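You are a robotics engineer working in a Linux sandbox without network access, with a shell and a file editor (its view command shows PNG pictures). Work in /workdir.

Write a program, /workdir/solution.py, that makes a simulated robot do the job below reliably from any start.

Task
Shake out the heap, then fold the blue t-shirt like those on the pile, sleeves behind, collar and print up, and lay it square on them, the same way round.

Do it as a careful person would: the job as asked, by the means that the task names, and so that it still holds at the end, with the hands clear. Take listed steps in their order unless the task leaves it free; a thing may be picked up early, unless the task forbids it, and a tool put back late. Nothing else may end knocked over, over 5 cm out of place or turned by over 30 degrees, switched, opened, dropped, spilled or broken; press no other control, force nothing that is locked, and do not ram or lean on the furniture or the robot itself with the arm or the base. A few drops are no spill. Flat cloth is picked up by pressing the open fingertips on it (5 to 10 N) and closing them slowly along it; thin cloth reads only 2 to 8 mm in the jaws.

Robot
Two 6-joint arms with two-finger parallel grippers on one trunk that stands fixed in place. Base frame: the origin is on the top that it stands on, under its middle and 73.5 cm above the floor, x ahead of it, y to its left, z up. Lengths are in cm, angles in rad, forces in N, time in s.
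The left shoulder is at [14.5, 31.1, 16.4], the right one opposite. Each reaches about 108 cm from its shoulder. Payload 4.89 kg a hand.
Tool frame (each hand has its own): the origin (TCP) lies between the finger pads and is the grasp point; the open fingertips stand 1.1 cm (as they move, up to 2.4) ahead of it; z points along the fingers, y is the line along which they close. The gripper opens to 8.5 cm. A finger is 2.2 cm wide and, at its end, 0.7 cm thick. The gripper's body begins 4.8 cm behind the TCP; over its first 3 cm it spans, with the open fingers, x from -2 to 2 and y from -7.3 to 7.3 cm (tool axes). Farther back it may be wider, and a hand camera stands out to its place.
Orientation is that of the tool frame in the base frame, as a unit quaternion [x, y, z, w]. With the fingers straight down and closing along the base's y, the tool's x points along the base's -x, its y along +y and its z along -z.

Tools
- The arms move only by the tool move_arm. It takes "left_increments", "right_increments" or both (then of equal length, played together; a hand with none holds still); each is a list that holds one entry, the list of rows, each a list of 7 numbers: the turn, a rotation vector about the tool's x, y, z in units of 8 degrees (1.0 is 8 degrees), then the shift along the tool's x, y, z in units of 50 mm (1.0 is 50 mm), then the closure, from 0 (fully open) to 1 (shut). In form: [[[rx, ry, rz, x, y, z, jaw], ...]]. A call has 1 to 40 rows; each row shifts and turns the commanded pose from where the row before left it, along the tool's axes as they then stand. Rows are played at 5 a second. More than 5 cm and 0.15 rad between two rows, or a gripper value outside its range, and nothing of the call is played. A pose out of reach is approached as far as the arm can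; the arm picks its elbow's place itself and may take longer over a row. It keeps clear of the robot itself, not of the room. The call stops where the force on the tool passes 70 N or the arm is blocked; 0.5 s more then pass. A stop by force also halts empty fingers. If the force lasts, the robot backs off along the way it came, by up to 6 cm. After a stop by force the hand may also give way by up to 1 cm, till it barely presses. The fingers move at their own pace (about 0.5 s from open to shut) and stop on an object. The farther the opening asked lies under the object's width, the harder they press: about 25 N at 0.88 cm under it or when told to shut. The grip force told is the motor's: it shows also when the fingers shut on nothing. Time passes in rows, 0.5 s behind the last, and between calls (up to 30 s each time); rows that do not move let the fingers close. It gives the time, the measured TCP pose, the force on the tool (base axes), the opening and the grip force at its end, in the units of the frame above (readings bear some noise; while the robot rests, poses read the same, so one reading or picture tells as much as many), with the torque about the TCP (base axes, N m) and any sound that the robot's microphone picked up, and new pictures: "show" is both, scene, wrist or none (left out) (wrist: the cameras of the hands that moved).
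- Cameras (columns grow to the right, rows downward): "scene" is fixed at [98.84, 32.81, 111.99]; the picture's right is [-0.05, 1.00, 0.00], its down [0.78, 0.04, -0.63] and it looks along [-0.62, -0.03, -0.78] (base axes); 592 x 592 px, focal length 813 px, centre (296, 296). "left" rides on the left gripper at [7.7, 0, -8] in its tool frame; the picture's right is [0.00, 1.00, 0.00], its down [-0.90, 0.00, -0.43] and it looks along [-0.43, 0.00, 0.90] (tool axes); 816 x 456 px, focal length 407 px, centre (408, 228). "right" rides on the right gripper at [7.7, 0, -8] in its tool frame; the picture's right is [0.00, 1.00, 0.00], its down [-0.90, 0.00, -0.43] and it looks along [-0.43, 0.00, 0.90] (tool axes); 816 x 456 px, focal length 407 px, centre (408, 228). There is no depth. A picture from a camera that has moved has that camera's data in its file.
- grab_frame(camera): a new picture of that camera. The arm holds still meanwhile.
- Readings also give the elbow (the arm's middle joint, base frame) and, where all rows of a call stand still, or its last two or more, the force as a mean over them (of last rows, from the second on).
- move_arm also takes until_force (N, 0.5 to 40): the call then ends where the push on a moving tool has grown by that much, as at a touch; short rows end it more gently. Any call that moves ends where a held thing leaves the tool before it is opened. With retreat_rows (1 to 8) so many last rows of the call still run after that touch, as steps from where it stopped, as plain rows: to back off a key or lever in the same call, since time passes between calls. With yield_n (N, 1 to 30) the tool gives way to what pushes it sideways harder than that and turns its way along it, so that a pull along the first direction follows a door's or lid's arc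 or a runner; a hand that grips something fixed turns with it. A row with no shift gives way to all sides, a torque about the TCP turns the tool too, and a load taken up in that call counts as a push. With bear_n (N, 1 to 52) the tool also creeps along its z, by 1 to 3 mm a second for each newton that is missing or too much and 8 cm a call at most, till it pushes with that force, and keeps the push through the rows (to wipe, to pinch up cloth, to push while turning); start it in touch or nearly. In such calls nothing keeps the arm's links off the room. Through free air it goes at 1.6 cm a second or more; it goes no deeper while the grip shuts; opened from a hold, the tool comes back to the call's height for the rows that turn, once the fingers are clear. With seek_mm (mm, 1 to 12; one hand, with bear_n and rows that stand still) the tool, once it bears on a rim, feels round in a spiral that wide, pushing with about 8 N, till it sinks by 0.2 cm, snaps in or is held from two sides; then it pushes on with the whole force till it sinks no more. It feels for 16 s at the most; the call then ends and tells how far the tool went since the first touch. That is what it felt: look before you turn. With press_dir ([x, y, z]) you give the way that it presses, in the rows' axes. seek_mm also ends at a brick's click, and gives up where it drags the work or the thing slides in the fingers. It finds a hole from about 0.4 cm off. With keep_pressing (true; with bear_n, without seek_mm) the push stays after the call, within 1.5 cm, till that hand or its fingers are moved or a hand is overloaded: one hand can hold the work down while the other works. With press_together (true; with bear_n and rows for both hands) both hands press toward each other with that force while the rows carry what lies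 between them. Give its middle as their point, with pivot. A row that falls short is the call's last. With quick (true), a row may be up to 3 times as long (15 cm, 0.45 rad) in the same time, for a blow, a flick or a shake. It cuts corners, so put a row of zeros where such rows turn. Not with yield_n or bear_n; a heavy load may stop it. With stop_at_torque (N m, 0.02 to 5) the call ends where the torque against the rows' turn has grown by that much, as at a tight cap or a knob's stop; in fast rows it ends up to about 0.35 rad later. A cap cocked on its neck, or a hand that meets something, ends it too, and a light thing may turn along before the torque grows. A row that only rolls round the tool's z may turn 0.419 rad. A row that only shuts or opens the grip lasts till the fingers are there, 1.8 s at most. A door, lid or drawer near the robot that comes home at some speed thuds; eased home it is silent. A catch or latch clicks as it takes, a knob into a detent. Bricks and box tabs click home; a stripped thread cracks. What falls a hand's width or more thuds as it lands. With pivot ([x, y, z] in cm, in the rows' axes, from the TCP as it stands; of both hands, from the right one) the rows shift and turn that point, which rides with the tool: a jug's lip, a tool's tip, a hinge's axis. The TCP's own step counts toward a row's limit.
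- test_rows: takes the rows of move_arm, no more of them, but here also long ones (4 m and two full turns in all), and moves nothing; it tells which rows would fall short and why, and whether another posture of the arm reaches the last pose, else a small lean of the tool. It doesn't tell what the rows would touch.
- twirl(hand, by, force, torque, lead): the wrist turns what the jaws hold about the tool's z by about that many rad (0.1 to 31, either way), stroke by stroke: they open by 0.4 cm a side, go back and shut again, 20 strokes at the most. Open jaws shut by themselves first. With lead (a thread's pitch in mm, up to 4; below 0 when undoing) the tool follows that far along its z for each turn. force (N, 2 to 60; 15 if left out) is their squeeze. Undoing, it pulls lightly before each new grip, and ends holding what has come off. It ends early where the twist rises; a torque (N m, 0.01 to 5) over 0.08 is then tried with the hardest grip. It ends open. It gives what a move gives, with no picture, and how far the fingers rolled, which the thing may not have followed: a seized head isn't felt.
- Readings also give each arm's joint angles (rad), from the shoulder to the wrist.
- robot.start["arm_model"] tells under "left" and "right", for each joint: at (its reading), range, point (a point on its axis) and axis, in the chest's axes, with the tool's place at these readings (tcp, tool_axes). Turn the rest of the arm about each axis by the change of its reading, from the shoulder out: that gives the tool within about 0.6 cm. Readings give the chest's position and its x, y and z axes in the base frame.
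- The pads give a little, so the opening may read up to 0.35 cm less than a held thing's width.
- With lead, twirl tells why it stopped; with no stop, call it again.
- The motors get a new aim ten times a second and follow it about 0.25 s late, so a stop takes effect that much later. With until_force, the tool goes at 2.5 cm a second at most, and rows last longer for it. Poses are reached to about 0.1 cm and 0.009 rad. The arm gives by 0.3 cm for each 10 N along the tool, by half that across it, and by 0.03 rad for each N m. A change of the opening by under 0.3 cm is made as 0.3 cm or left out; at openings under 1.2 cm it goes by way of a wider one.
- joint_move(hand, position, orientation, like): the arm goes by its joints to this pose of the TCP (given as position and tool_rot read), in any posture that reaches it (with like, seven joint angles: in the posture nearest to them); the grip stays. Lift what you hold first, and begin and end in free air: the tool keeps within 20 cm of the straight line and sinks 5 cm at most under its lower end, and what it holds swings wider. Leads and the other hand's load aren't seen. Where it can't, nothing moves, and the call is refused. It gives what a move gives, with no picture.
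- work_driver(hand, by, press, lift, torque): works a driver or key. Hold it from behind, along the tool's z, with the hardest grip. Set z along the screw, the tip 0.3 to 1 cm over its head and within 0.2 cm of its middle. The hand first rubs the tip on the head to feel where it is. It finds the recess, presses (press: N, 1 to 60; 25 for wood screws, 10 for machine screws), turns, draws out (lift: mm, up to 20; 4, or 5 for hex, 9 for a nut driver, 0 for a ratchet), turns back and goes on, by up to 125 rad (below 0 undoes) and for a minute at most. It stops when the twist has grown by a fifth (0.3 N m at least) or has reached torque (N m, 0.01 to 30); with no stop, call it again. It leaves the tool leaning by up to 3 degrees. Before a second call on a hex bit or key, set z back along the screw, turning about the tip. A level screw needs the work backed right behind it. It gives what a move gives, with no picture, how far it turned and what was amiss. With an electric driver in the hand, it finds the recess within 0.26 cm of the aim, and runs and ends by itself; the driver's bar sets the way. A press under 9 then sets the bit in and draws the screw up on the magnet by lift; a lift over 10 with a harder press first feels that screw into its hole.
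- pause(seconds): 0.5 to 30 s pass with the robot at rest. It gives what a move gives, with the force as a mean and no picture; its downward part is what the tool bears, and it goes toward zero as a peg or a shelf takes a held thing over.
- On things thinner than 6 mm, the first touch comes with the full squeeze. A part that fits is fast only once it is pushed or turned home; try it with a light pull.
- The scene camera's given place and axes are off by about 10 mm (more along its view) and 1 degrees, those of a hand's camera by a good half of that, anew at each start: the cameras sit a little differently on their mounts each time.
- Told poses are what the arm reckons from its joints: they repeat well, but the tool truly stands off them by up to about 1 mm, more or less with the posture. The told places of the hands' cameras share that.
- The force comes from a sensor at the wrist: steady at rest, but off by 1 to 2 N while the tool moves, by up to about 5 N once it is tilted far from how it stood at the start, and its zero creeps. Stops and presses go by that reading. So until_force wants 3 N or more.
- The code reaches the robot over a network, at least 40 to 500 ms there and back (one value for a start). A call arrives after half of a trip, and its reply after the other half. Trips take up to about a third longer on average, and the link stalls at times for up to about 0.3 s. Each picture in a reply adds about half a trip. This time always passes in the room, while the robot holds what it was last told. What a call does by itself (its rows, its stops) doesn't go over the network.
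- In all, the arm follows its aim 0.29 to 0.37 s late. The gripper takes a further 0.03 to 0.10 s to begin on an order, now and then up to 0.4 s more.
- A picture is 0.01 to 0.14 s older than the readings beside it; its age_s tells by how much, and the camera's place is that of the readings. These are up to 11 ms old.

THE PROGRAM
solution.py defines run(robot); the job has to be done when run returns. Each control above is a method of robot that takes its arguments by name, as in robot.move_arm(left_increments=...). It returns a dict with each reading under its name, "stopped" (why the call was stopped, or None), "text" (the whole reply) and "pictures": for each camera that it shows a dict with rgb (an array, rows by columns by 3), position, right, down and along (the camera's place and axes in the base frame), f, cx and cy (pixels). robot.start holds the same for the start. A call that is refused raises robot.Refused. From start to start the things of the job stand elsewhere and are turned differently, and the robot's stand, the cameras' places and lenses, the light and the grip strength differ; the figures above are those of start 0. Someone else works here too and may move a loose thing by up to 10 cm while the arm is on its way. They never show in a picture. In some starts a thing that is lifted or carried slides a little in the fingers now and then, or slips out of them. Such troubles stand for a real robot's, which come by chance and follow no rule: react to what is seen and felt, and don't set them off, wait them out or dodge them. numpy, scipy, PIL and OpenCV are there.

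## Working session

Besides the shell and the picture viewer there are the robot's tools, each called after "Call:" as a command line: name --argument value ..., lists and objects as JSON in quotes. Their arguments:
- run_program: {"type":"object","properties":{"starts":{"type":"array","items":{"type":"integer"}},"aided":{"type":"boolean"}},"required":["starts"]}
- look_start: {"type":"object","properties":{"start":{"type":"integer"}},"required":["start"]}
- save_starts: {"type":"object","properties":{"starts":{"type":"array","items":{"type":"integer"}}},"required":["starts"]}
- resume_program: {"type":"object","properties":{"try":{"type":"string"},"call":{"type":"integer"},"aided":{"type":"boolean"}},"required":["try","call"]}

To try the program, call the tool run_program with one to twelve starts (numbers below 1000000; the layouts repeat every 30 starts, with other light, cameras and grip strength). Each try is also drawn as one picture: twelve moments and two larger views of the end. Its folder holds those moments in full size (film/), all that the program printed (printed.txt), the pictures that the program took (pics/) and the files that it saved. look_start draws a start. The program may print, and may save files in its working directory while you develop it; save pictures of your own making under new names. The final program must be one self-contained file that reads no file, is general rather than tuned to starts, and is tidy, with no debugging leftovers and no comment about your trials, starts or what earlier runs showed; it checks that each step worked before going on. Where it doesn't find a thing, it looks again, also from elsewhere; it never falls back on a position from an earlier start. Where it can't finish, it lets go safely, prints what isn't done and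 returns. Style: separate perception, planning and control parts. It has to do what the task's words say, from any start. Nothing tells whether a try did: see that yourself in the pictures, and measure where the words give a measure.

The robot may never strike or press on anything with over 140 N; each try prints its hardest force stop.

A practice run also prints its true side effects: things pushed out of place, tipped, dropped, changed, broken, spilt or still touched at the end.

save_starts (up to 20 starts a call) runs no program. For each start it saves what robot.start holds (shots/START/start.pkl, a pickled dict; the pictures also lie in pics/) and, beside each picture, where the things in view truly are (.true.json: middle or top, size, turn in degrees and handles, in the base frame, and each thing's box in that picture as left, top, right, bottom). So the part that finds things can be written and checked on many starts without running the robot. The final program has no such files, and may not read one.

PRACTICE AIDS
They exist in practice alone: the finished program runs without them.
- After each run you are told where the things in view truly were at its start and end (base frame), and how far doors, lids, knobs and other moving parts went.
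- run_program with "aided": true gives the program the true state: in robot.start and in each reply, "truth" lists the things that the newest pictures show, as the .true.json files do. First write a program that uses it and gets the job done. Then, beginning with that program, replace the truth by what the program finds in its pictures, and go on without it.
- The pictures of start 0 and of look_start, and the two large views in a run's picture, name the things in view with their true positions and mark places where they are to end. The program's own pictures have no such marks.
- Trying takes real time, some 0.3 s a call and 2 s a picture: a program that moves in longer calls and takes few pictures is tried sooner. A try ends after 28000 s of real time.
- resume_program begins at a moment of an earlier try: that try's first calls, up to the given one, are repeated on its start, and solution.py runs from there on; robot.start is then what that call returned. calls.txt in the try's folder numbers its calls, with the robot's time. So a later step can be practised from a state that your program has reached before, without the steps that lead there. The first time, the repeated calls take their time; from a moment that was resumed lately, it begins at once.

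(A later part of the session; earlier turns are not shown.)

```bash
cd /workdir; cat dev/p2_arm.py
```

```text
# ======================================================================================
# Planning: arm poses and paths
# ======================================================================================

FINGERTIP = 2.3                      # from the TCP to the ends of the shut fingers
FULL_OPENING = 8.5
FINGERS_DOWN = Rotation.from_quat([0, 1, 0, 0])
BASES = {"left": np.array([6.0, 42.0]), "right": np.array([6.0, -42.0])}
SHOULDER_Z, UPPER_ARM, FOREARM, SIDESTEP, WRIST, HAND = 16.4, 42.5, 39.2, 13.4, 10.0, 24.2
JOINT_LOW = np.array([-2.85, -1.55, 0.30, -1.05, 0.30, -2.95])
JOINT_HIGH = np.array([2.85, 1.85, 2.78, 4.65, 2.85, 2.95])
BALL_RADII = np.array([7, 6, 6.3, 6.6, 6.6, 5, 5, 5, 6.6, 6.6, 6.6, 4.2, 4.2, 4.2,
                       4.7, 4.7, 4.7, 4.7, 4.7, 4.3, 3.2, 3.2, 2.6, 1.8])
INNER_BALLS, SHOULDER_BALLS, LINK_BALLS, HAND_BALLS = slice(0, 9), slice(0, 8), slice(5, 19), slice(17, 24)
MAST = np.array([[4.0 - 0.2 * z, 0.0, z] for z in range(4, 100, 8)])
HOVER = 13.0                         # fingertips pass over cloth and pile at this height
APPROACH = 4.0                       # and come down on a pinch slowly from this one
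BRISK = dict(step=8.0, turn=0.30)    # the longest rows for empty hands,
CAREFUL = dict(step=4.6, turn=0.14)  # for hands that carry cloth,
GENTLE = dict(step=2.0, turn=0.10)   # where nothing may swing or bump,
CREEPING = dict(step=0.5, turn=0.10)  # and where a touch ends the move
DRAPE = 3.0                          # how far cloth hangs out beyond fingers that lean, for each rad
FRAMES = 6                           # checked poses on each leg of a route
LEANS = np.array([(a, b) for a in range(-80, 81, 10) for b in range(-80, 81, 10) if np.hypot(a, b) < 82]) * DEG


@dataclass
class Grip:
    """Where and how to pinch."""
    point: np.ndarray
    yaw: float
    slack: float                     # how far the hand's yaw may be off
    opening: float = 3.0


@dataclass
class Station:
    """A place of the line between the hands: its middle, height and heading, and a lean to wish for."""
    middle: np.ndarray
    z: float
    angle: float = np.pi / 2
    lean: tuple = (0, 0)


@dataclass
class Pose:
    """Where the fingertips are, how the hand is turned and leaned, and its opening."""
    point: np.ndarray
    yaw: float                       # the jaws close along direction(yaw + 90 degrees)
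    lean: np.ndarray                 # flat vector: the way the fingers point, times the angle
    opening: float
    free: bool = False               # whether the planner may choose another lean

    def rotation(self):
        tilt = Rotation.from_rotvec([self.lean[1], -self.lean[0], 0])
        return tilt * Rotation.from_rotvec([0, 0, self.yaw]) * FINGERS_DOWN

    def tcp(self):
        return self.point - self.rotation().apply([0, 0, FINGERTIP])

    def shifted(self, shift, free=False):
        return replace(self, point=self.point + shift, free=free)

    @staticmethod
    def of_tool(hand, tcp, rotation, opening=None):
        fingers = rotation.apply(UP)
        lean = unit(fingers[:2]) * np.arccos(np.clip(-fingers[2], -1, 1))
        upright = Rotation.from_rotvec([-lean[1], lean[0], 0]) * rotation
        point = tcp + FINGERTIP * fingers
        yaw = heading(-upright.apply([1, 0, 0]))
        middle = neutral_yaw(hand, tcp - HAND * fingers)
        return Pose(point, middle + wrap(yaw - middle), lean, opening)


def neutral_yaw(hand, point):
    """The yaw that leaves the last joint in the middle of its range."""
    out = point[:2] - BASES[hand]
    offset = np.arcsin(min(1.0, SIDESTEP / np.linalg.norm(out)))
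    return heading(out) + (offset if hand == "left" else -offset)


def postures(hand, poses):
    """Joint angles for these poses (elbow up), and balls that cover the arm in each."""
    mirror = np.array([1, 1 if hand == "right" else -1, 1.0])
    leans, yaws = np.array([p.lean for p in poses]), np.array([p.yaw for p in poses])
    tilts = Rotation.from_rotvec(np.column_stack([leans[:, 1], -leans[:, 0], 0 * yaws])).as_matrix()
    axes = tilts @ Rotation.from_rotvec(yaws[:, None] * UP).as_matrix() @ FINGERS_DOWN.as_matrix()
    x, y, z = (axes[:, :, k] * mirror for k in range(3))
    root = at(BASES["right"], SHOULDER_Z)
    tcp = np.array([p.point for p in poses]) * mirror - FINGERTIP * z - root
    wrist = tcp - HAND * z
    radius = np.hypot(wrist[:, 0], wrist[:, 1])
    pan = np.arctan2(wrist[:, 1], wrist[:, 0]) - np.arcsin(np.minimum(1, SIDESTEP / radius))
    out = np.column_stack([np.cos(pan), np.sin(pan), 0 * pan])
    side = np.cross(UP, out)
    link = unit(np.cross(z, side))
    end = wrist - WRIST * link
    ahead = (end * out).sum(1)
    cosine = (ahead ** 2 + end[:, 2] ** 2 - UPPER_ARM ** 2 - FOREARM ** 2) / (2 * UPPER_ARM * FOREARM)
    bend = np.arccos(np.clip(cosine, -1, 1))
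    lift = np.arctan2(ahead, end[:, 2]) - np.arctan2(FOREARM * np.sin(bend), UPPER_ARM + FOREARM * np.cos(bend))
    joints = np.column_stack([
        np.where(radius > SIDESTEP + 3, pan, np.inf), lift, bend,
        lift + bend - np.arctan2(-link[:, 2], (link * out).sum(1)),
        np.arccos(np.clip((z * side).sum(1), -1, 1)),
        np.arctan2((np.cross(x, link) * z).sum(1), -(link * x).sum(1))])
    elbow = UPPER_ARM * (np.sin(lift)[:, None] * out + np.cos(lift)[:, None] * UP)
    fore = end - SIDESTEP * side
    zero = 0 * side
    balls = [zero - 13 * UP, zero - 6 * UP, zero, 10 * side, 15.5 * side]
    balls += [SIDESTEP * side + k * elbow for k in (0.25, 0.5, 0.75)]
    balls += [elbow + k * side for k in (15.5, 8, -1)]
    balls += [elbow + k * (fore - elbow) for k in (0.25, 0.5, 0.75)]
    balls += [fore - side, fore + 6 * side, end, wrist - z, wrist + 6 * z, tcp - 12 * z,
              tcp - 6 * z + 3.5 * y, tcp - 6 * z - 3.5 * y, tcp + 8.3 * x - 9 * z, tcp - z]
    return joints, (np.stack(balls, 1) + root) * mirror


def gap_between(balls, radii, others, other_radii):
    products = balls @ others.swapaxes(-1, -2)
    squares = (balls ** 2).sum(-1)[..., None] + (others ** 2).sum(-1)[..., None, :] - 2 * products
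    return (np.sqrt(np.abs(squares)) - radii[:, None] - other_radii).min(axis=(1, 2))


class Planner:
    """Finds hand poses and paths that keep the arms off the walls and each other."""

    def __init__(self, room):
        self.room = room

    def gaps(self, hand, poses, partner=None):
        """The room (cm) that the arm has in each pose: to its joints' ends, the walls, the table and the robot."""
        joints, balls = postures(hand, poses)
        moving = balls[:, 3:]
        gaps = [np.minimum(joints - JOINT_LOW, JOINT_HIGH - joints).min(1) * 20,
                (moving[..., 0] - BALL_RADII[3:]).min(1) - self.room.back,
                self.room.left - (moving[..., 1] + BALL_RADII[3:]).max(1),
                (balls[:, LINK_BALLS, 2] - BALL_RADII[LINK_BALLS]).min(1) - 8,
                (balls[:, 19:23, 2] - BALL_RADII[19:23]).min(1) + 1,
                gap_between(balls[:, HAND_BALLS], BALL_RADII[HAND_BALLS],
                            balls[:, INNER_BALLS], BALL_RADII[INNER_BALLS]) - 0.5,
                gap_between(moving, BALL_RADII[3:], MAST, np.full(len(MAST), 5.0))]
        if partner is not None:
            gaps.append(gap_between(balls, BALL_RADII, postures(other(hand), partner)[1], BALL_RADII) - 1.5)
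        return np.array(gaps)

    def clearance(self, hand, poses, partner=None):
        return self.gaps(hand, poses, partner).min(0)

    def best_of(self, hand, options, costs, partner=None, rises=(0,)):
        """The cheapest pose that is clear, also when the hands rise by that much, and what it costs."""
        room = np.min([self.clearance(hand, [pose.shifted(UP * rise) for pose in options],
                                      partner and [partner.shifted(UP * rise)]) for rise in rises], axis=0)
        costs = np.where(room > 0.3, costs + 0.12 * np.clip(4 - room, 0, 4) ** 2, np.inf)
        best = int(np.argmin(costs))
        if not np.isfinite(costs[best]):
            raise NoWay(f"the {hand} hand cannot reach {np.round(options[0].point)}")
        return options[best], float(costs[best])

    def is_clear(self, paths, now):
        """Whether the paths keep all gaps open, or at least no tighter than they are now."""
        for hand, path in paths.items():
            partner = paths.get(other(hand), [now[other(hand)]])
            least = np.minimum(-0.7, self.gaps(hand, [now[hand]], [now[other(hand)]]) - 0.5)
            if (self.gaps(hand, path, partner) < least).any():
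                return False
        return True

    def discomfort(self, hand, poses, partners, cloths):
        """What it costs that the arm has little room, or that its shoulder brushes hanging cloth."""
        room = self.clearance(hand, poses, partners)
        costs = 0.05 * np.clip(4 - room, 0, 30) ** 2 + 3 * np.clip(0.5 - room, 0, 30)
        if cloths:
            shoulders = postures(hand, poses)[1][:, SHOULDER_BALLS]
            costs += 0.1 * np.clip(1 - gap_between(shoulders, BALL_RADII[SHOULDER_BALLS], np.array(cloths), 0), 0, None)
        return costs

    def leaned(self, hand, frames, partners, cloths):
        """The frames with their free leans chosen for a smooth path that is clear and near the wishes."""
        if self.discomfort(hand, frames, partners, cloths)[1:].max() < 0.1:
            return frames
        choices = [frame.lean + LEANS[np.linalg.norm(frame.lean + LEANS, axis=1) < 82 * DEG] if frame.free
                   else frame.lean[None] for frame in frames]
        totals, came_from = np.zeros(1), []
        for k in range(1, len(frames)):
            options = [replace(frames[k], lean=lean) for lean in choices[k]]
            costs = self.discomfort(hand, options, partners and partners[k:k + 1], cloths and cloths[k:k + 1])
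            costs += 0.5 * np.linalg.norm(choices[k] - frames[k].lean, axis=1)
            steps = totals[:, None] + 6 * ((choices[k - 1][:, None] - choices[k]) ** 2).sum(-1)
            came_from.append(steps.argmin(0))
            totals = steps.min(0) + costs
        picks = [int(totals.argmin())]
        for links in came_from[::-1]:
            picks.insert(0, links[picks[0]])
        return [replace(frame, lean=leans[k]) for frame, leans, k in zip(frames, choices, picks)]

    def route(self, now, stops, step, turn, swing=False, hanging=False, correct=None):
        """Rows of poses through a list of goals: straight, or swung round the arms' bases.

        correct takes the frames as planned and as wished, and makes up for the leans that the hands had to take.
        """
        moving = [h for h in HANDS if any(h in stop for stop in stops)]
        wishes = {h: [now[h]] for h in HANDS}
        for stop in stops:
            for hand, frames in wishes.items():
                start, goal = frames[-1], stop.get(hand, frames[-1])
                frames += [replace(blend(hand, start, goal, k / FRAMES, swing), free=True) for k in range(1, FRAMES)]
                frames.append(goal)
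        cloths = hanging and [np.array([(a.point + k * (b.point - a.point)) * [1, 1, height]
                                        for k in np.linspace(0, 1, 8) for height in np.linspace(0, 1, 7)])
                              for a, b in zip(*wishes.values())]
        for order in (moving[::-1], moving)[:len(moving)]:
            frames = {h: wishes[h] for h in HANDS if h not in moving}
            for hand in (*order, *order)[:2 * len(order) - 1]:
                frames[hand] = self.leaned(hand, wishes[hand], frames.get(other(hand)), cloths)
            if correct:
                frames = correct(frames, wishes)
            legs = [paced({h: frames[h][k:k + FRAMES + 1] for h in moving}, step, turn)
                    for k in range(0, FRAMES * len(stops), FRAMES)]
            paths = {h: [pose for leg in legs for pose in leg[h]] for h in moving}
            if self.is_clear(paths, now):
                return paths
        if correct:
            return self.route(now, stops, step, turn, swing, hanging)
        raise NoWay("no clear path")

    def travel(self, now, goals):
        """A route that takes empty hands up, across and down to their goals, together or in turn."""
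        raised, over = ({h: p[h].shifted(UP * (HOVER - p[h].point[2]), free=True) if p[h].point[2] < HOVER else p[h]
                         for h in goals} for p in (now, goals))
        plans = [[over]] + [[{h: over[h]} for h in order if h in goals] for order in (HANDS, HANDS[::-1])]
        plans += [[{h: resting_pose(h, now[h].opening) for h in goals}, over]]
        for plan in plans:
            stops = [raised] if any(now[h].point[2] < HOVER - 1 for h in goals) else []
            stops += plan + ([goals] if any(g.point[2] < HOVER for g in goals.values()) else [])
            try:
                return self.route(now, stops, swing=True, **BRISK)
            except NoWay:
                continue
        raise NoWay("no clear way for the hands")

    def pinch_pose(self, hand, grip, flip, partner=None):
        """A pose with both fingertips level on the grip's point, and what it costs."""
        options, costs = [], []
        middle = neutral_yaw(hand, grip.point)
        for off in np.arange(-6, 7) * 15 * DEG:
            if abs(off) <= grip.slack + 1e-6:
                yaw = middle + wrap(grip.yaw + flip - middle) + off
                for lean in np.arange(-40, 41, 10) * DEG:
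                    options.append(Pose(grip.point, yaw, lean * direction(yaw), grip.opening))
                    costs.append(2.5 * abs(off) + 1.5 * abs(lean) + 0.2 * abs(yaw - middle))
        return self.best_of(hand, options, np.array(costs), partner, (0, APPROACH))

    def pinch_poses(self, grips):
        """The ways in which one or both hands can take these grips, each with its cost."""
        ways = []
        for flips in product((0, np.pi), repeat=len(grips)):
            found = []
            for order in permutations(zip(grips, flips)):
                poses, total = {}, 0.0
                try:
                    for hand, flip in order:
                        poses[hand], cost = self.pinch_pose(hand, grips[hand], flip, poses.get(other(hand)))
                        total += cost
                except NoWay:
                    continue
                found.append((total, poses))
            ways += sorted(found, key=lambda way: way[0])[:1]
        return ways

    def viewpoint(self, eye, target, yaw, partner):
        """A pose of the left hand that looks at target from eye, or from as near to it as it reaches."""
        eye, shares = np.asarray(eye, float), np.linspace(0, 1, 21)
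        within_reach = np.array([eye[0], 25.0, 0.7 * eye[2]])
        options = [camera_pose("left", eye + share * (within_reach - eye), target, yaw) for share in shares]
        return self.best_of("left", options, 5 * shares, partner)[0]


def resting_pose(hand, opening=FULL_OPENING):
    """High over the table in front of the hand's own base."""
    return Pose(np.array([44.0, 32.0 if hand == "left" else -32.0, 38.0]), 0.0, np.zeros(2), opening)


def above(poses, height=APPROACH):
    return {hand: pose.shifted(UP * height) for hand, pose in poses.items()}


def blend(hand, a, b, share, swing=False):
    """The pose that share of the way from a to b."""
    point = a.point + share * (b.point - a.point)
    if swing:
        start, end = a.point[:2] - BASES[hand], b.point[:2] - BASES[hand]
        radius = np.linalg.norm(start) * (1 - share) + np.linalg.norm(end) * share
        point = at(BASES[hand] + radius * direction(heading(start) + share * wrap(heading(end) - heading(start))),
                   point[2])
    return Pose(point, a.yaw + share * (b.yaw - a.yaw), a.lean + share * (b.lean - a.lean), b.opening)


def through(poses, stations, span=None):
    """Goals that take the cloth, held by both hands in these poses, through the stations."""
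    line = (poses["left"].point - poses["right"].point)[:2]
    half = (span or np.linalg.norm(line)) / 2
    middle, angle, stops = (poses["left"].point + poses["right"].point) / 2, heading(line), []
    for station in stations:
        turn, shift = wrap(station.angle - angle), at(station.middle, station.z) - middle
        count = 1 + int(abs(turn) / (50 * DEG))
        for _ in range(count):
            middle, angle = middle + shift / count, angle + turn / count
            stops.append({h: Pose(middle + at(sign * half * direction(angle), 0), poses[h].yaw + angle - heading(line),
                                  np.array(station.lean, float), 0.0, True) for h, sign in zip(HANDS, (1, -1))})
    return stops


def keep_hanging_line(way, frames, wishes):
    """Takes both hands back and down by as much as their leans that way hold the cloth out and up."""
    leans = {h: [(pose.lean - wish.lean) @ way for pose, wish in zip(frames[h], wishes[h])] for h in HANDS}
    outs = np.mean(list(leans.values()), axis=0)
    return {h: [pose.shifted(-DRAPE * at(out * way, 1 - np.cos(lean)))
                for pose, out, lean in zip(frames[h], outs, leans[h])] for h in HANDS}


def keep_pinched_line(way, frames, wishes):
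    """Shifts each hand that way till the ridge of cloth between its pads lies where it was wished."""
    return {h: [pose.shifted(at((wish.tcp() - pose.tcp())[:2] @ way * way, 0))
                for pose, wish in zip(frames[h], wishes[h])] for h in HANDS}


def paced(frames, step, turn):
    """Even rows along the frames of each hand, none longer than step or turning more than turn."""
    lengths = np.max([[max(np.linalg.norm(b.tcp() - a.tcp()) / step,
                           (a.rotation().inv() * b.rotation()).magnitude() / turn, 1e-6)
                       for a, b in zip(poses, poses[1:])] for poses in frames.values()], axis=0)
    marks = np.append(0, np.cumsum(lengths))
    places = np.interp(np.linspace(0, marks[-1], int(np.ceil(marks[-1])) + 1)[1:], marks, np.arange(len(marks)))
    places = [(min(int(place), len(lengths) - 1), place) for place in places]
    return {h: [blend(h, poses[k], poses[k + 1], place - k) for k, place in places] for h, poses in frames.items()}


def camera_pose(hand, eye, target, yaw):
    """The pose that puts the hand's camera at eye, looking at target."""
    along = unit(np.asarray(target, float) - eye)
    right = unit(np.cross(along, at(-direction(yaw), 0)))
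    axes = np.column_stack([right, np.cross(along, right), along]) @ CAMERA_AXES.T
    rotation = Rotation.from_matrix(axes)
    return Pose.of_tool(hand, np.asarray(eye, float) - rotation.apply(CAMERA_PLACE), rotation, FULL_OPENING)
```

```bash
cd /workdir; cat dev/p3_plan.py dev/p4_ctl.py
```

```text
# ======================================================================================
# Planning: where to hold the shirt and how to lay it down
# ======================================================================================

WIDE_SPAN = 41.0                     # hands that get farther apart than this hold opposite ends
FOLD_GRIP = 5.0                      # an opening that gathers all layers of the halved shirt


@dataclass
class Hold:
    """A pinch for each hand, and the stations that the cloth then goes through."""
    left: np.ndarray
    right: np.ndarray
    stations: list
    opening: float = 3.0
    slack: float = 0.0
    span: float = None               # how far apart the hands will be, if not as they pinch
    cost: float = 0.0

    def is_like(self, hold):
        return np.linalg.norm(self.left - hold.left) + np.linalg.norm(self.right - hold.right) < 4


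@dataclass
class Lane:
    """The free stretch of table left of the pile, where the shirt is laid out."""
    y: float
    front: float
    beside_pile: float

    @staticmethod
    def beside(pile, room):
        free = max(pile.frame.origin[1] + 15, -12)
        return Lane(min(free + 21, 27), min(room.front, 53), free)

    def outward(self, shift, depth, start, end, spare):
        """Stations that let cloth of that depth hang free, then lay it from x = start to x = end."""
        middle, inner, outer = (np.array([x, self.y + shift]) for x in (36.0, start, end))
        return [Station(middle, depth + spare + 5), Station(inner, depth + spare + 1),
                Station(inner, depth), Station(outer, 1.0)]

    def spreading(self, span):
        """Cloth held by opposite ends hangs less deep than otherwise."""
        depth, start = (33, 17) if span > WIDE_SPAN else (39, 13)
        return self.outward(0, depth, start, self.front - 3, 0)

    def flattening(self):
        """For the shirt held by its hem, which ends up over the table's edge."""
        return self.outward(-2, SHIRT_LENGTH, 12.5, self.front + 5.5, 3)

    def halving(self):
        """For the shirt held across its middle."""
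        return self.outward(-1, SHIRT_LENGTH / 2 + 2, 20, self.front - 4.5, 4)

    def turning(self):
        """Lays the shirt held by its hem crosswise, so that the hands can then change corners."""
        end = max(self.beside_pile + 6, 8)
        return [Station(np.array([34.0, end + shift]), z, 0.0)
                for shift, z in ((22, SHIRT_LENGTH + 1), (22, 24), (0, 1))]


def either_way(a, b, *details, **more):
    return [Hold(a, b, *details, **more), Hold(b, a, *details, **more)]


def spreading_holds(shirt, lane, down=None, ends=None, keep=None):
    """Holds that open a crumpled shirt further.

    With nothing known, they take the tips farthest apart. If the way down from its collar is known, they take the
    sleeves. If it was just laid down by these ends, what hung lowest is a corner of the shirt: they take that,
    and the end to keep or else the one farther from it.
    """
    tips = shirt.tips()
    pairs = [(-0.5 * np.linalg.norm(a - b), a, b) for a, b in combinations(tips, 2)]
    if down is not None and len(tips):
        pairs.append((-60, *(tips[np.argmax(tips @ (sign * across(down) - 0.3 * down))] for sign in (1, -1))))
    if ends is not None and len(tips):
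        depths = np.abs((tips - ends[0]) @ across(unit(ends[1] - ends[0])))
        apex = tips[np.argmax(depths)]
        if depths.max() > 9:
            outward = [unit(end - np.mean(ends, 0)) for end in ends]
            partners = [tips[np.argmax(tips @ way)] for way in outward]
            pairs += [(-40 - 5 * (k == keep) - 0.1 * np.linalg.norm(apex - tip), apex, tip)
                      for k, tip in enumerate(partners)]
    holds = []
    for cost, a, b in sorted(pairs, key=lambda pair: pair[0]):
        ways = either_way(a, b, lane.spreading(WIDE_SPAN + 5), slack=60 * DEG, span=WIDE_SPAN + 5, cost=2 * cost)
        if np.linalg.norm(a - b) > 14 and len(holds) < 10 and not any(ways[0].is_like(hold) for hold in holds):
            holds += ways
    return holds


def hem_holds(shirt, hem, lane, left_near=None):
    """Holds at the hem's two corners; the left hand takes the one by left_near, if that is given."""
    a, b = hem
    along = unit(b - a)
    a, b = (shirt.nearest(corner + 1.5 * (across(along) + sign * along), 1.4) for corner, sign in ((a, 1), (b, -1)))
    holds = either_way(a, b, lane.flattening(), slack=45 * DEG)
    if left_near is None:
        return holds
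    return [min(holds, key=lambda hold: np.linalg.norm(hold.left - left_near))]


def halving_holds(shirt, pile, lane):
    """The hold at both sides of the flat shirt, on the line where the pile's shirts are folded under."""
    down = pile.half[0] + 0.2
    left, right = (shirt.frame.outer([down, shirt.reach(down, 0, sign * SIDEWAYS) - 1.5 * sign]) for sign in (1, -1))
    return [Hold(left, right, lane.halving(), slack=15 * DEG)]


def zigzag(pile, side, middle, turn):
    """The stations that lay the halved shirt, held along one side's fold line, on the pile.

    The far side touches down first, with its stiff lower end led a little ahead, and the chest is laid back
    over it. The near side is drawn under at the end, by fingers that lean so as to lay their pinch flat.
    """
    half, top = pile.half[1], pile.top + 0.8
    turning_z = top + 2 * half + 2.1 - FOLD_GRIP / 2
    inward = -side * pile.frame.axes[1]
    places = ((4.8, top + 37, 0, 0), (4.8, turning_z + 16, -8, 0), (-1.2 - half, turning_z, -8, 0),
              (half - 1.4, top + 1, 1, 40))
    return [Station(pile.frame.outer([middle, side * sideways]), z, pile.frame.angle + turn + side * skew * DEG,
                    tuple(lean * DEG * inward)) for sideways, z, skew, lean in places]


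def stacking_holds(shirt, pile):
    """Holds along either side's fold line of the halved shirt; the soft collar end gathers more and is held wider."""
    holds = []
    for side in (1, -1):
        line = side * pile.half[1]
        collar_end = max(-pile.half[0], shirt.reach(0, line, -DOWN)) + 2.0
        fold_end = shirt.reach(0, line, DOWN) - 1.8
        overhang = shirt.reach(0, 0, DOWN) - pile.half[0]
        middle = (collar_end + fold_end) / 2 - overhang / 2 - 0.8
        ends = [shirt.frame.outer([down, line + side * out]) for down, out in ((collar_end, 0.45), (fold_end, -0.45))]
        lifted = shirt.frame.outer([middle, line - side * 8])
        for left, right, turn in ((*ends, np.pi), (*ends[::-1], 0.0)):
            stations = [Station(lifted, z, shirt.frame.angle + turn) for z in (26, pile.top + 38)]
            holds.append(Hold(left, right, stations + zigzag(pile, side, middle, turn), FOLD_GRIP,
                              cost=0 if side == 1 else 4))
    return holds


def patting_grips(pile, bump):
    """Where the open fingertips press a bump down: from the shirt's middle outward."""
    down, sideways = np.clip(bump, [5.5, 1.5] - pile.half, pile.half - [5.5, 1.5])
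    return [Grip(at(pile.frame.outer([down, sideways - np.sign(sideways) * inside]), pile.top),
                 pile.frame.angle + np.pi / 2, 30 * DEG, 6.5) for inside in (2, 0)]


def just_lifted(poses):
    left, right = (poses[hand].point for hand in HANDS)
    return Station((left + right)[:2] / 2, 5, heading(left - right))


def thinned(path, most):
    return [path[k] for k in np.unique(np.linspace(0, len(path) - 1, most).round().astype(int))]


def choose_hold(planner, now, holds, failed, can_play):
    """The cheapest hold that both hands can take and carry through its stations, and the hands' poses for it.

    Holds like those that failed twice come last.
    """
    ways = []
    for hold in holds:
        line = heading(hold.left - hold.right)
        turn = abs(wrap(hold.stations[-1].angle - line))
        if turn < 135 * DEG:
            grips = {hand: Grip(at(point, 0), line, hold.slack, hold.opening)
                     for hand, point in zip(HANDS, (hold.left, hold.right))}
            doubt = 100 * (sum(hold.is_like(earlier) for earlier in failed) // 2)
            ways += [(cost + hold.cost + 0.3 * turn + doubt, hold, poses) for cost, poses in planner.pinch_poses(grips)]
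    for _, hold, poses in sorted(ways, key=lambda way: way[0])[:12]:
        try:
            approach = planner.travel(now, above(poses))
            carry = planner.route(poses, through(poses, [just_lifted(poses), *hold.stations], hold.span),
                                  hanging=True, **CAREFUL)
        except NoWay:
            continue
        if can_play({hand: thinned(approach[hand], 13) + [poses[hand]] + thinned(carry[hand], 26) for hand in HANDS}):
            return hold, poses
    raise NoWay("no hold for both hands")


def choose_pinch(planner, grips, partners):
    """The hand and pose for the first of these grips that either hand reaches well."""
    ways = []
    for (rank, grip), hand, flip in product(enumerate(grips), HANDS, (0, np.pi)):
        try:
            pose, cost = planner.pinch_pose(hand, grip, flip, partners[other(hand)])
        except NoWay:
            continue
        ways.append((cost + 0.5 * rank, hand, pose))
    if not ways:
        raise NoWay("neither hand reaches the shirt")
    return min(ways, key=lambda way: way[0])[1:]


def trailing(hand, lane):
    """Goals that let the shirt hang from one hand and then trail it out along the lane."""
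    y = lane.y if hand == "left" else lane.y - 9
    points = (np.array(point) for point in ((36.0, y, 52), (22.0, y, 42), (lane.front - 3, y, 1.5)))
    return [{hand: Pose(point, neutral_yaw(hand, point), np.zeros(2), 0.0, True)} for point in points]

# ======================================================================================
# Control: moving the hands
# ======================================================================================

PRESS = 7.0                          # N, for pinching flat cloth
PAT = 4.0                            # N, for smoothing it down


class Hands:
    """Plays planned paths on the robot and keeps track of what the hands do."""

    def __init__(self, robot, planner):
        self.robot, self.planner, self.readings = robot, planner, robot.start
        self.opening = {h: 0.0 if robot.start[f"{h}_width"] < 2 else robot.start[f"{h}_width"] for h in HANDS}

    def tool(self, hand):
        return np.array(self.readings[f"{hand}_position"], float), Rotation.from_quat(self.readings[f"{hand}_tool_rot"])

    def pose(self, hand):
        return Pose.of_tool(hand, *self.tool(hand), self.opening[hand])

    def poses(self):
        return {h: self.pose(h) for h in HANDS}

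    def holds(self, hand):
        return self.opening[hand] == 0 and self.readings[f"{hand}_width"] > 0.07

    def rows(self, hand, path):
        place, rotation = self.tool(hand)
        rows = []
        for pose in path:
            turn = (rotation.inv() * pose.rotation()).as_rotvec() / (8 * DEG)
            shift = rotation.inv().apply(pose.tcp() - place) / 5
            closure = np.clip(1 - pose.opening / FULL_OPENING, 0, 1)
            rows.append([float(v) for v in (*turn, *shift, closure)])
            place, rotation = pose.tcp(), pose.rotation()
        return rows

    def can_play(self, paths):
        """Whether the robot itself finds all rows of these paths within reach."""
        try:
            reply = self.robot.test_rows(**{f"{h}_increments": [self.rows(h, path)] for h, path in paths.items()})
        except self.robot.Refused:
            return True
        return "fall short" not in reply["text"]

    def play(self, paths, rest=0, exact=True, **options):
        """Plays rows of poses; unless the call is meant to end early, it has to arrive."""
        paths = {h: path + path[-1:] * rest for h, path in paths.items()}
        count = len(next(iter(paths.values())))
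        for start in range(0, count, 38):
            part = {h: path[start:start + 38] for h, path in paths.items()}
            rows = {h: self.rows(h, path) for h, path in part.items()}
            longest = np.abs([[np.linalg.norm(r[:3]) * 8 * DEG / 0.15, np.linalg.norm(r[3:6])]
                              for hand_rows in rows.values() for r in hand_rows]).max()
            extra = {"quick": True} if longest > 0.995 else {}
            try:
                self.readings = self.robot.move_arm(**{f"{h}_increments": [r] for h, r in rows.items()},
                                                    **options, **extra)
            except self.robot.Refused as refusal:
                raise NoWay(str(refusal))
            for hand, path in part.items():
                self.opening[hand] = path[-1].opening
            if exact:
                for hand, path in part.items():
                    if np.linalg.norm(self.tool(hand)[0] - path[-1].tcp()) > 1.5:
                        raise Setback(f"the {hand} hand fell short ({self.readings['stopped']})")

    def move(self, *stops, pace=CAREFUL, hanging=False, correct=None, **options):
        self.play(self.planner.route(self.poses(), stops, hanging=hanging, correct=correct, **pace), **options)

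    def travel(self, goals):
        self.play(self.planner.travel(self.poses(), goals))

    def untwist(self, hand):
        """Brings a wrist that stands the other way round into the usual posture."""
        if self.readings[f"{hand}_joint angles"][5] > 0:
            return
        pose = resting_pose(hand, self.opening[hand])
        joints = [float(v) for v in postures(hand, [pose])[0][0]]
        try:
            self.readings = self.robot.joint_move(hand=hand, position=[float(v) for v in pose.tcp()],
                                                  orientation=[float(v) for v in pose.rotation().as_quat()],
                                                  like=joints[:2] + [0.0] + joints[2:])
        except self.robot.Refused as refusal:
            raise NoWay(str(refusal))

    def pinch(self, poses):
        """Presses the open fingertips on the cloth and shuts them slowly along it."""
        self.travel(above(poses))
        self.move(above(poses, 0.5), pace=GENTLE, exact=False)
        paths = {h: [replace(self.pose(h), opening=p.opening * share) for share in (1, 1, 0.6, 0.3, 0)]
                 for h, p in poses.items()}
        self.play(paths, rest=5, exact=False, bear_n=PRESS)
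        self.play({h: [self.pose(h).shifted(UP * 0.6)] for h in poses}, rest=3, exact=False)
        if not all(self.holds(h) for h in poses):
            raise Setback("a pinch came up empty")

    def pat(self, hand, pose):
        """Brings the open fingertips down toward the pose until they press lightly, and lifts them again."""
        over = above({hand: pose}, 6.0)
        self.travel(over)
        self.move({hand: pose}, pace=CREEPING, exact=False, until_force=PAT)
        self.move(over)

    def let_go(self, hands=HANDS, opening=2.5):
        """Opens the fingers a little and draws them out along their own line."""
        paths = {}
        for hand in hands:
            pose = replace(self.pose(hand), opening=opening)
            back = -pose.rotation().apply(UP)
            paths[hand] = [pose, pose, pose.shifted(2 * back), pose.shifted(4 * back + UP * 2)]
        self.play(paths, exact=False)

    def carry(self, stations, span=None, **options):
        """Takes the cloth that hangs from both hands through the stations."""
        self.move(*through(self.poses(), stations, span), hanging=True, **options)
        if not all(self.holds(h) for h in HANDS):
            raise Setback("the cloth slipped out of a hand")

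    def span(self):
        return float(np.linalg.norm(self.pose("left").point - self.pose("right").point))

    def shake(self, hands):
        beats = [(3, 0, 7), (-3, 0, -5)] * 2 + [(0, 0, 0)]
        self.play({h: [self.pose(h).shifted(np.array(beat)) for beat in beats] for h in hands}, exact=False)
```

```bash
cd /workdir; cat dev/p5_job.py; cat dev/last.py dev/fin2.py dev/cam.py dev/dbg.py; ls runs runs/*027* | head -60
```

```text
# ======================================================================================
# The job
# ======================================================================================

MOST_STEPS = 36
MOST_SETBACKS = 10
STEPS_TO_REFOLD = 12
PILE_VIEWS = (((0, 6), -60 * DEG), ((10, 8), 60 * DEG), ((6, 0), 0.0))       # the camera's offset and the hand's yaw


@dataclass
class Laid:
    """How the shirt was last put down: by which step, from which two places, and which of them was a corner."""
    step: str = "nothing"
    ends: np.ndarray = None
    corner: int = None


class Job:
    """Looks at the shirt, does the step that its state calls for, and so on until it lies on the pile."""

    def __init__(self, robot):
        self.robot = robot
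        left = robot.start["left_position"][1]
        self.planner = Planner(Room(front=52.0, left=max(54.0, left + 6), back=BACK_LIMIT))
        self.hands = Hands(robot, self.planner)
        self.mount, self.pile, self.laid = np.zeros(6), None, Laid()
        self.failed = []                 # holds tried since the shirt was last lifted

    @property
    def room(self):
        return self.planner.room

    @property
    def lane(self):
        return Lane.beside(self.pile, self.room)

    def parked(self, hand):
        beyond_pile = self.pile.frame.origin[1] - 18 if self.pile else 0
        y = min(40.0, self.room.left - 25) if hand == "left" else min(-45.0, beyond_pile)
        return Pose(np.array([44.0, y, 46.0]), 0.0, np.zeros(2), 3.0)

    def picture(self, eye, target, yaw=0.0):
        """A picture from the left hand, with the right one out of the way."""
        parked = self.parked("right")
        self.hands.travel({"left": self.planner.viewpoint(eye, target, yaw, parked), "right": parked})
        return self.robot.grab_frame(camera="left")["pictures"]["left"]

    def top_view(self, data, z):
        return TopView(Picture(data, self.mount), z)

    def over_table(self, y):
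        return self.picture([self.room.front - 9, y, 62], [self.room.front - 11, y, 0])

    def over_pile(self, aside, yaw):
        middle = self.pile.frame.origin
        return self.picture(at(middle + aside, 42), at(middle, self.pile.top), yaw)

    def survey(self):
        """Finds the table's edges and the pile, and calibrates the left camera on the pile's print."""
        for hand in HANDS:
            self.hands.untwist(hand)
        for y in (20, 10, 28):
            table = self.over_table(y)
            room = find_room(self.top_view(table, 0))
            if room:
                self.planner.room = room
                break
        else:
            raise Setback("the table's edges were not found")
        for y in (-8, -30, 15, -50):
            pictures = [self.picture([44, 6, 58], [36, y, 0])]
            self.pile = find_pile(self.top_view(pictures[0], 4.0))
            if self.pile is None:
                continue
            pictures += [self.over_pile(*place) for place in PILE_VIEWS]
            fit = calibrate(pictures, self.pile)
            if fit and fit[2] < 0.1:
                self.mount = fit[0]
                self.pile = find_pile(self.top_view(pictures[-1], fit[1]))
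                if self.pile:
                    self.planner.room = find_room(self.top_view(table, 0)) or room
                    return
        raise Setback("the pile was not found")

    def check_pile(self):
        """Finds the pile's print again, in case the pile was moved; tells whether it shows."""
        for place in PILE_VIEWS[::-1]:
            view = self.top_view(self.over_pile(*place), self.pile.top)
            match = match_print(self.pile.marks, view.marks(view.cloth() & self.pile.covers(CELLS, 11)))
            if match is not None and len(match.pairs) >= 6 and match.misfit < 0.2:
                self.pile = replace(self.pile, frame=match.frame)
                return True
        return False

    def look(self):
        """The shirt, seen from over the lane or elsewhere; a small heap is seen again from right above."""
        for shift in (0, 16, -16):
            shirt = find_shirt(self.top_view(self.over_table(self.lane.y + shift), 0.6), self.pile, self.room)
            if shirt is None:
                continue
            size = np.ptp(shirt.points, axis=0)
            if size.max() < 30 or shirt.cut.sum() > 3 * SCALE ** 2:
                height = np.clip(1.1 * size.max() + 14, 42, 62)
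                data = self.picture(at(shirt.centre + [0.15 * height, 0], height), at(shirt.centre + [4, 0], 0))
                shirt = find_shirt(self.top_view(data, 0.6), self.pile, self.room) or shirt
            return shirt
        return None

    def take(self, holds):
        """Pinches the best of the holds and lifts the shirt to its first station."""
        hold, poses = choose_hold(self.planner, self.hands.poses(), holds, self.failed, self.hands.can_play)
        self.failed.append(hold)
        self.hands.pinch(poses)
        self.laid, span = Laid(), self.hands.span()
        self.hands.carry([just_lifted(self.hands.poses()), hold.stations[0]], span)
        self.failed.clear()
        return hold, span

    def put_down(self, step, stations, span, corner=None, **options):
        self.hands.carry(stations, span, **options)
        self.laid = Laid(step, np.array([self.hands.pose(hand).point[:2] for hand in HANDS]), corner)
        self.hands.let_go()

    def shake_out(self, shirt):
        """Takes the shirt by two tips, pulls it taut, shakes it and spreads it out."""
        ends = self.laid.ends if self.laid.step == "shaken out" else None
        outward = direction(0) if self.laid.step in ("laid flat", "halved") else None
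        down = shirt.frame.axes[0] if shirt.frame else outward
        hold, _ = self.take(spreading_holds(shirt, self.lane, down, ends, self.laid.corner))
        corner = None
        if ends is not None:
            corner = int(np.argmax([np.linalg.norm(ends - point, axis=1).min() for point in (hold.left, hold.right)]))
        self.hands.carry(hold.stations[:1], 1.2 * SHIRT_LENGTH, exact=False, until_force=3)
        span = self.hands.span() - 1
        stations = self.lane.spreading(span)
        self.hands.carry(stations[:1], span)
        self.hands.shake(HANDS)
        self.put_down("shaken out", stations[1:], span, corner)

    def lay_flat(self, shirt, hem):
        """Shakes the shirt by its hem and lays it face up; if it would lie face down, lays it to change hands."""
        turned, face_down = self.laid.step == "turned", self.laid.step == "laid flat" and not len(shirt.marks)
        hold, span = self.take(hem_holds(shirt, hem, self.lane, self.laid.ends[1] if turned else None))
        self.hands.shake(HANDS)
        scene = Picture(self.robot.grab_frame(camera="scene")["pictures"]["scene"])
        if face_down or shows_print(scene, *(self.hands.pose(hand).point for hand in HANDS)):
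            self.put_down("turned", self.lane.turning(), span)
        else:
            self.put_down("laid flat", hold.stations[1:], span + 0.7)

    def fold_in_half(self, shirt):
        """Lifts the flat shirt across its middle and lays it down with its lower half underneath."""
        hold, span = self.take(halving_holds(shirt, self.pile, self.lane))
        self.put_down("halved", hold.stations[1:], span + 0.5)

    def fold_onto_pile(self, shirt):
        """Folds both sides and sleeves behind while it lays the halved shirt on the pile."""
        hold, span = self.take(stacking_holds(shirt, self.pile))
        sideways, taut = self.pile.frame.axes[1], span + 1
        self.hands.carry(hold.stations[1:3], taut, rest=10)
        self.hands.carry(hold.stations[3:5], taut, rest=2, pace=GENTLE, correct=partial(keep_hanging_line, sideways))
        self.put_down("stacked", hold.stations[5:], taut, pace=GENTLE, correct=partial(keep_pinched_line, sideways))

    def one_hand(self, grips):
        """The hand and pose for one of these grips; the other hand gets out of the way."""
        hand, pose = choose_pinch(self.planner, grips, {hand: self.parked(hand) for hand in HANDS})
        self.hands.travel({other(hand): self.parked(other(hand))})
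        return hand, pose

    def inspect(self):
        """Where the shirt on the pile stands up, and what is wrong with it."""
        pictures = [Picture(self.over_pile(*place), self.mount) for place in PILE_VIEWS]
        relief = Relief(pictures, self.pile)
        return relief.bumps(), fault_on_pile(TopView(pictures[-1], self.pile.top + 1.8), relief, self.pile)

    def smooth_down(self):
        """Pats the shirt on the pile where it stands up; tells what is then wrong with it, or None."""
        bumps, fault = self.inspect()
        for bump in bumps:
            for grip in patting_grips(self.pile, bump):
                with suppress(Setback):
                    self.hands.pat(*self.one_hand([grip]))
        return self.inspect()[1] if bumps else fault

    def trail_out(self, hand):
        """Shakes the shirt that hangs from one hand, and trails it out along the lane."""
        self.hands.travel({other(hand): self.parked(other(hand))})
        stops = trailing(hand, self.lane)
        pose = self.hands.pose(hand)
        self.hands.move({hand: pose.shifted(UP * max(30 - pose.point[2], 0), free=True)}, stops[0])
        self.hands.shake([hand])
        self.hands.move(*stops[1:])
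        self.hands.let_go([hand])
        self.laid = Laid("trailed out")

    def fetch(self, points, z=0.0):
        """Picks the shirt up with one hand at one of these points and brings it into the lane."""
        hand, pose = self.one_hand([Grip(at(point, z), 0.0, 90 * DEG) for point in points])
        self.hands.pinch({hand: pose})
        self.trail_out(hand)

    def recover(self):
        """Empties the hands after a setback; a shirt that hangs from one is laid down first."""
        hand = next((hand for hand in HANDS if self.hands.holds(hand) and self.hands.pose(hand).point[2] > 9), None)
        if hand:
            self.hands.let_go([other(hand)])
            with suppress(Setback):
                return self.trail_out(hand)
            with suppress(Setback):
                pose = self.hands.pose(hand)
                self.hands.move({hand: pose.shifted(UP * (HOVER - pose.point[2]), free=True)})
        busy = [hand for hand, pose in self.hands.poses().items() if pose.opening == 0 or pose.point[2] < APPROACH]
        if busy:
            self.hands.let_go(busy)

    def take_off_pile(self):
        """Brings the shirt back from the pile into the lane."""
        places = ((0, 0), (4, 0), (-4, 0), (0, 4), (0, -4))
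        self.fetch([self.pile.frame.outer(place) for place in places], self.pile.top + 1)

    def step(self):
        """Does what the shirt's state calls for."""
        last = self.laid.step
        if last == "stacked":
            return self.take_off_pile()
        pile_shows, shirt = self.check_pile(), self.look()
        if shirt is None and pile_shows:
            raise Setback("the shirt was not found")
        if shirt is None:
            return self.take_off_pile()
        hem = find_hem(shirt, self.room, by_shape=last not in ("laid flat", "halved"),
                       laid=self.laid.ends if last == "turned" else None)
        try:
            if last == "halved" and pile_shows and lies_halved(shirt, self.pile):
                self.fold_onto_pile(shirt)
            elif last == "laid flat" and lies_flat(shirt, self.pile):
                self.fold_in_half(shirt)
            elif hem:
                self.lay_flat(shirt, hem)
            else:
                self.shake_out(shirt)
        except NoWay:
            if any(self.hands.holds(hand) for hand in HANDS):
                raise
            self.fetch(sorted(shirt.tips(), key=lambda tip: -np.linalg.norm(tip - shirt.centre)))

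    def work(self):
        self.survey()
        setbacks = 0
        for steps_left in reversed(range(MOST_STEPS)):
            try:
                self.step()
            except Setback as setback:
                self.recover()
                setbacks += 1
                if setbacks == MOST_SETBACKS:
                    raise
                print(f"setback: {setback}")
                continue
            print(f"shirt {self.laid.step}")
            if self.laid.step == "stacked":
                fault = self.smooth_down()
                if fault is None:
                    return
                if steps_left < STEPS_TO_REFOLD:
                    raise Setback(f"the shirt is on the pile, but {fault}")
                print(f"{fault}: folding it again")
        raise Setback("the shirt is not folded on the pile")


def run(robot):
    job = Job(robot)
    try:
        job.work()
    except Setback as setback:
        print(f"Not done: {setback}.")
#!/usr/bin/env python3
"""last.py run [starts]: top view, relief and oblique view of the last inspection"""
import sys,os,pickle,glob; sys.path.insert(0,'/workdir/dev')
from looks import *
from fin2 import runs,pileview
from rel import relief0
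ims=[]
for d in runs(sys.argv[1],sys.argv[2:]):
    fs=sorted(glob.glob(d+'/x_s*.pkl'))
    if not fs: continue
    mount,pile=state(d); col=[]
    P=pickle.load(open(fs[-1],'rb')); pics=[Picture(x,mount) for x in P[:3]]
    m=pileview(pics[2],pile,6.0); t=d.split('start')[-1]+fs[-1][-6:-4]; cv2.putText(m,t,(4,16),0,0.6,(0,0,0),3);cv2.putText(m,t,(4,16),0,0.6,(255,255,255),1); col.append(m)
    h,s=relief0(pics,pile,np.arange(-1,11,0.25)); m=np.ascontiguousarray(cv2.applyColorMap(np.clip((h-2)*32,0,255).astype('u1'),cv2.COLORMAP_TURBO)[...,::-1])
    cv2.rectangle(m,(round((15-9.45)*10),round((16-11.85)*10)),(round((15+9.45)*10),round((16+11.05)*10)),(255,255,255),1); col.append(m)
    o=P[3]['rgb'][110:350,228:588].astype('f4'); o=np.clip(o*170/np.median(o[90:130,140:220,2]),0,255).astype('u1'); col.append(cv2.resize(o,(300,200),interpolation=cv2.INTER_AREA))
    ims.append(np.vstack(col))
    v=TopView(pics[2],6.8); mask=max(pieces(opened(v.cloth(),0.4),100),key=lambda p:pile.covers(CELLS[p],0).sum())
    m=match_print(pile.marks,v.marks(mask)); v=TopView(pics[2],5.8); mask=max(pieces(opened(v.cloth(),0.4),100),key=lambda p:pile.covers(CELLS[p],0).sum()); b=Blob(mask); F=pile.frame
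    far=[F.inner(b.edge(F.outer([u,0]),-F.axes[1]))[1] for u in (-7,0,7)]; near=[F.inner(b.edge(F.outer([u,0]),F.axes[1]))[1] for u in (-7,0,7)]
    bot=[F.inner(b.edge(F.outer([0,u]),F.axes[0]))[0] for u in (-6,0,6)]; top=[F.inner(b.edge(F.outer([0,u]),-F.axes[0]))[0] for u in (-7,0,7)]
    print(t,f"print {F.inner(m.frame.origin).round(1)} {wrap(m.frame.angle-F.angle)/DEG:.1f} far {np.round(far,1)} near {np.round(near,1)} bot {np.round(bot,1)} top {np.round(top,1)} hmax {Relief(pics,pile).heights.max()+pile.top:.1f}")
sheet(ims,6)
#!/usr/bin/env python3
"""fin2.py out run [starts]: the end on the pile in the pile's frame (true outline in yellow), and the oblique view"""
import sys,os,glob,json,pickle; sys.path.insert(0,os.path.dirname(__file__))
from cam import load
from lib import *
def runs(run,ks): return [f'/workdir/runs/{run}_start{k}' for k in ks] or sorted(glob.glob(f'/workdir/runs/{run}_start*'),key=lambda d:int(d.split('start')[1]))
def state(d):
    s=pickle.load(open(d+'/state.pkl','rb')); return s['mount'],Pile(Frame(s['origin'],s['angle']),s['half'],s['top'],s['marks'] if s['marks'].shape[1]>3 else np.column_stack([s['marks'],np.ones(9)]))
def pileview(p,pile,z=6.5,s=10):
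    G=np.stack(np.mgrid[-16*s:16*s,-15*s:15*s],-1)/s
    m,_=p.redrawn(np.dstack([pile.frame.outer(G),np.full(G.shape[:2],z)]))
    m=np.ascontiguousarray(np.clip(m*(170/np.median(m[100:220,100:200,2])),0,255).astype('u1'))
    cv2.rectangle(m,(round((15-9.45)*s),round((16-11.85)*s)),(round((15+9.45)*s),round((16+11.05)*s)),(255,255,0),1); return m
if __name__=='__main__':
    out,run=sys.argv[1:3]; ims=[]
    for d in runs(run,sys.argv[3:]):
        if not os.path.exists(d+'/state.pkl'): continue
        mount,pile=state(d); fs=sorted(glob.glob(d+'/pics/*_left.png')); fs=fs[:-2] if os.environ.get('B') and 'CRASH' not in open(d+'/printed.txt').read() else fs; m=pileview(Picture(load(fs[-2]),mount),pile); k=d.split('start')[1]
        cv2.putText(m,k,(4,16),0,0.6,(0,0,0),3);cv2.putText(m,k,(4,16),0,0.6,(255,255,255),1)
        o=load(fs[-1])['rgb'][110:350,228:588].astype('f4'); o=np.clip(o*170/np.median(o[90:130,140:220,2]),0,255).astype('u1'); ims.append(np.vstack([m,cv2.resize(o,(300,200),interpolation=cv2.INTER_AREA)]))
    c=min(6,len(ims))
    while len(ims)%c: ims.append(ims[0]*0)
    cv2.imwrite(out,np.vstack([np.hstack(ims[i:i+c]) for i in range(0,len(ims),c)])[:,:,::-1])
import json, numpy as np, cv2
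def load(path):
    p = json.load(open(path[:-4]+'.json'))
    for k in ('position','right','down','along'): p[k] = np.array(p[k], float)
    p['rgb'] = cv2.imread(path)[:, :, ::-1].copy()
    return p
def ray(p, u, v):
    return p['along'] + (u-p['cx'])/p['f']*p['right'] + (v-p['cy'])/p['f']*p['down']
def hit(p, u, v, axis=2, val=0.0):
    d = ray(p,u,v); return p['position'] + d*(val-p['position'][axis])/d[axis]
def ortho(p, z=0.5, x=(-5,65), y=(-20,70), s=8):
    X, Y = np.meshgrid(np.arange(x[0],x[1],1/s), np.arange(y[0],y[1],1/s), indexing='ij')
    D = np.stack([X,Y,np.full_like(X,z)],-1)-p['position']
    w = D@p['along']
    u = (D@p['right'])/w*p['f']+p['cx']; v=(D@p['down'])/w*p['f']+p['cy']
    return cv2.remap(p['rgb'], u.astype(np.float32), v.astype(np.float32), cv2.INTER_CUBIC)
def grid(im, x=(-5,65), y=(-20,70), s=8):
    im = im.copy()
    for a in range(-100,100,10):
        if x[0]<=a<x[1]:
            for b in range(-100,100,10):
                if y[0]<=b<y[1]: cv2.drawMarker(im,(int((b-y[0])*s),int((a-x[0])*s)),(255,0,0),cv2.MARKER_CROSS,5)
            cv2.putText(im,str(a),(0,int((a-x[0])*s)+4),0,0.4,(255,255,0),1)
        if y[0]<=a<y[1]: cv2.putText(im,str(a),(int((a-y[0])*s)-6,10),0,0.4,(255,255,0),1)
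    return im


# ---------------- dev only ----------------
import time, pickle
T0 = time.time(); LOG = []; DRY = False
def log(*a):
    LOG.append(' '.join(str(x) for x in a)); open('log.txt', 'w').write('\n'.join(LOG) + '\n')
class Spy:
    def __init__(s, robot): s.r = robot; s.start = robot.start; s.Refused = robot.Refused; s.n = 0; s.last = robot.start
    def __getattr__(s, name):
        def call(**kw):
            s.n += 1
            try: r = getattr(s.r, name)(**kw)
            except s.Refused as e:
                log(f'#{s.n} {name} REFUSED {e}'); raise
            s.last = r
            n = max([len(v[0]) for k, v in kw.items() if k.endswith('increments')] or [0])
            t = f"#{s.n} {name} {n} {[k if k != 'camera' else kw[k] for k in kw if not k.endswith('increments')]} t={r.get('time_s')} wall={time.time()-T0:.0f}"
            for h in HANDS:
                if h + '_position' in r: t += f" | {np.round(r[h+'_position'],1).tolist()} F{r[h+'_wrist_force']} w{r[h+'_width']} g{r[h+'_finger_force']}"
            if name == 'test_rows': t = f"#{s.n} test {r['text'][:130]}"; r = dict(r)
            if r['stopped']: t += ' STOP ' + r['stopped'][:110]
            for k in r:
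                if 'out of reach' in k: t += f' SHORT {k[:5]}: {r[k]}'
            for x in r.get('truth') or []:
                if x['name'] == 'blue t-shirt' and name == 'grab_frame': t += f"\n      own {x['own_corners']} neck {x['neck']} open {x['lies_open']} top {x['top_z']} corners {x['corners']}"
            log(t)
            return r
        return call
SEEN = []
def _wrap(name, after):
    f = globals()[name]
    def g(*a, **k):
        r = f(*a, **k); after(r, *a, **k); return r
    globals()[name] = g
def _px(p): return (int((p[1]-CORNER[1])*SCALE), int((p[0]-CORNER[0])*SCALE))
def _save():
    if not DRY: cv2.imwrite(f'see{len(SEEN):02d}.png', SEEN[-1][0][50:330, SEEN[-1][1]-160:SEEN[-1][1]+160, ::-1])
def _hem(r, shirt, *a):
    m = np.ascontiguousarray(np.clip(shirt.view.rgb*(170/np.median(shirt.view.rgb[shirt.mask][:, 2])), 0, 255).astype(np.uint8))
    m[grown(shirt.mask, 0.2) & ~shirt.mask] = (255, 255, 255)
    if r: cv2.line(m, _px(r[0]), _px(r[1]), (255, 0, 255), 1)
    SEEN.append((m, int(np.clip(_px(shirt.centre)[0], 160, 620)))); _save()
    log('SEE', len(SEEN), 'area', round(shirt.mask.sum()/25), 'hem', r and np.round(r, 1).tolist(), 'frame', shirt.frame and (shirt.frame.origin.round(1).tolist(), round(shirt.frame.angle/DEG, 1)))
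_wrap('find_hem', _hem)
def _hold(r, *a):
    log('HOLD', {h: (x.point[:2].round(1).tolist(), round(x.yaw/DEG), (x.lean/DEG).round().tolist()) for h, x in r[1].items()})
    for h, x in r[1].items():
        d = direction(x.yaw+np.pi/2)*x.opening/2; cv2.line(SEEN[-1][0], _px(x.point[:2]-d), _px(x.point[:2]+d), (255, 0, 0) if h == 'left' else (0, 255, 0), 2)
    _save()
_wrap('choose_hold', _hold)
_wrap('calibrate', lambda r, *a: log('CAL', r))
_wrap('shows_print', lambda r, *a: log('PRINT', r))
_wrap('lies_flat', lambda r, *a: log('FLAT', r))
_wrap('fault_on_pile', lambda r, *a: log('FAULT', r))
_wrap('lies_halved', lambda r, *a: log('HALVED', r))
_inspect = Job.inspect; NI = []
def inspect(job):
    P = []; op = job.over_pile
    job.over_pile = lambda *a: (P.append(op(*a)), P[-1])[1]
    try: r = _inspect(job)
    finally: del job.over_pile
    c = job.pile.frame.origin; P.append(job.picture(at(c+[20, 24], 24), at(c, 4), 0.6))
    if not DRY:
        pickle.dump(P, open(f'x_s{len(NI)}.pkl', 'wb'))
        pickle.dump(dict(mount=job.mount, origin=job.pile.frame.origin, angle=job.pile.frame.angle, half=job.pile.half, top=job.pile.top, marks=job.pile.marks), open('state.pkl', 'wb'))
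    log('INSPECT', len(NI), np.round(r[0], 1).tolist(), r[1]); NI.append(r); return r
Job.inspect = inspect
_wrap('match_print', lambda r, *a: r and log('MATCH', len(r.pairs), round(r.misfit, 2), r.frame.origin.round(1), round(r.frame.angle/DEG, 1)))
def finale(job):
    if DRY or job.pile is None: return
    pickle.dump(dict(mount=job.mount, origin=job.pile.frame.origin, angle=job.pile.frame.angle, half=job.pile.half, top=job.pile.top, marks=job.pile.marks), open('state.pkl', 'wb'))
    job.over_pile(*PILE_VIEWS[-1]); c = job.pile.frame.origin
    job.picture(at(c+[20, 24], 24), at(c, 4), 0.6)
def run(robot):
    job = Job(Spy(robot))
    try:
        try: job.work()
        except Setback as e: print('Not done:', e)
        log('ROOM', job.room)
    except Exception as e:
        import traceback; log(traceback.format_exc()); print('CRASH', traceback.format_exc()[-500:])
runs:
002_start1
004_start0
005_start0
006_start0
006_start2
006_start20
006_start27
007_start2
007_start6
008_start2
009_start1
009_start10
009_start11
009_start13
009_start15
009_start16
009_start2
009_start5
009_start6
009_start7
009_start8
009_start9
010_start1
010_start10
010_start11
010_start13
010_start15
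010_start16
010_start2
010_start5
010_start6
010_start7
010_start8
010_start9
011_start2
012_start2
013_start2
014_start10
014_start11
014_start14
014_start15
014_start16
014_start17
014_start19
014_start2
014_start21
014_start27
014_start7
014_start8
015_start10
015_start11
015_start14
015_start15
015_start16
015_start17
015_start19
015_start2
015_start22
015_start27
```

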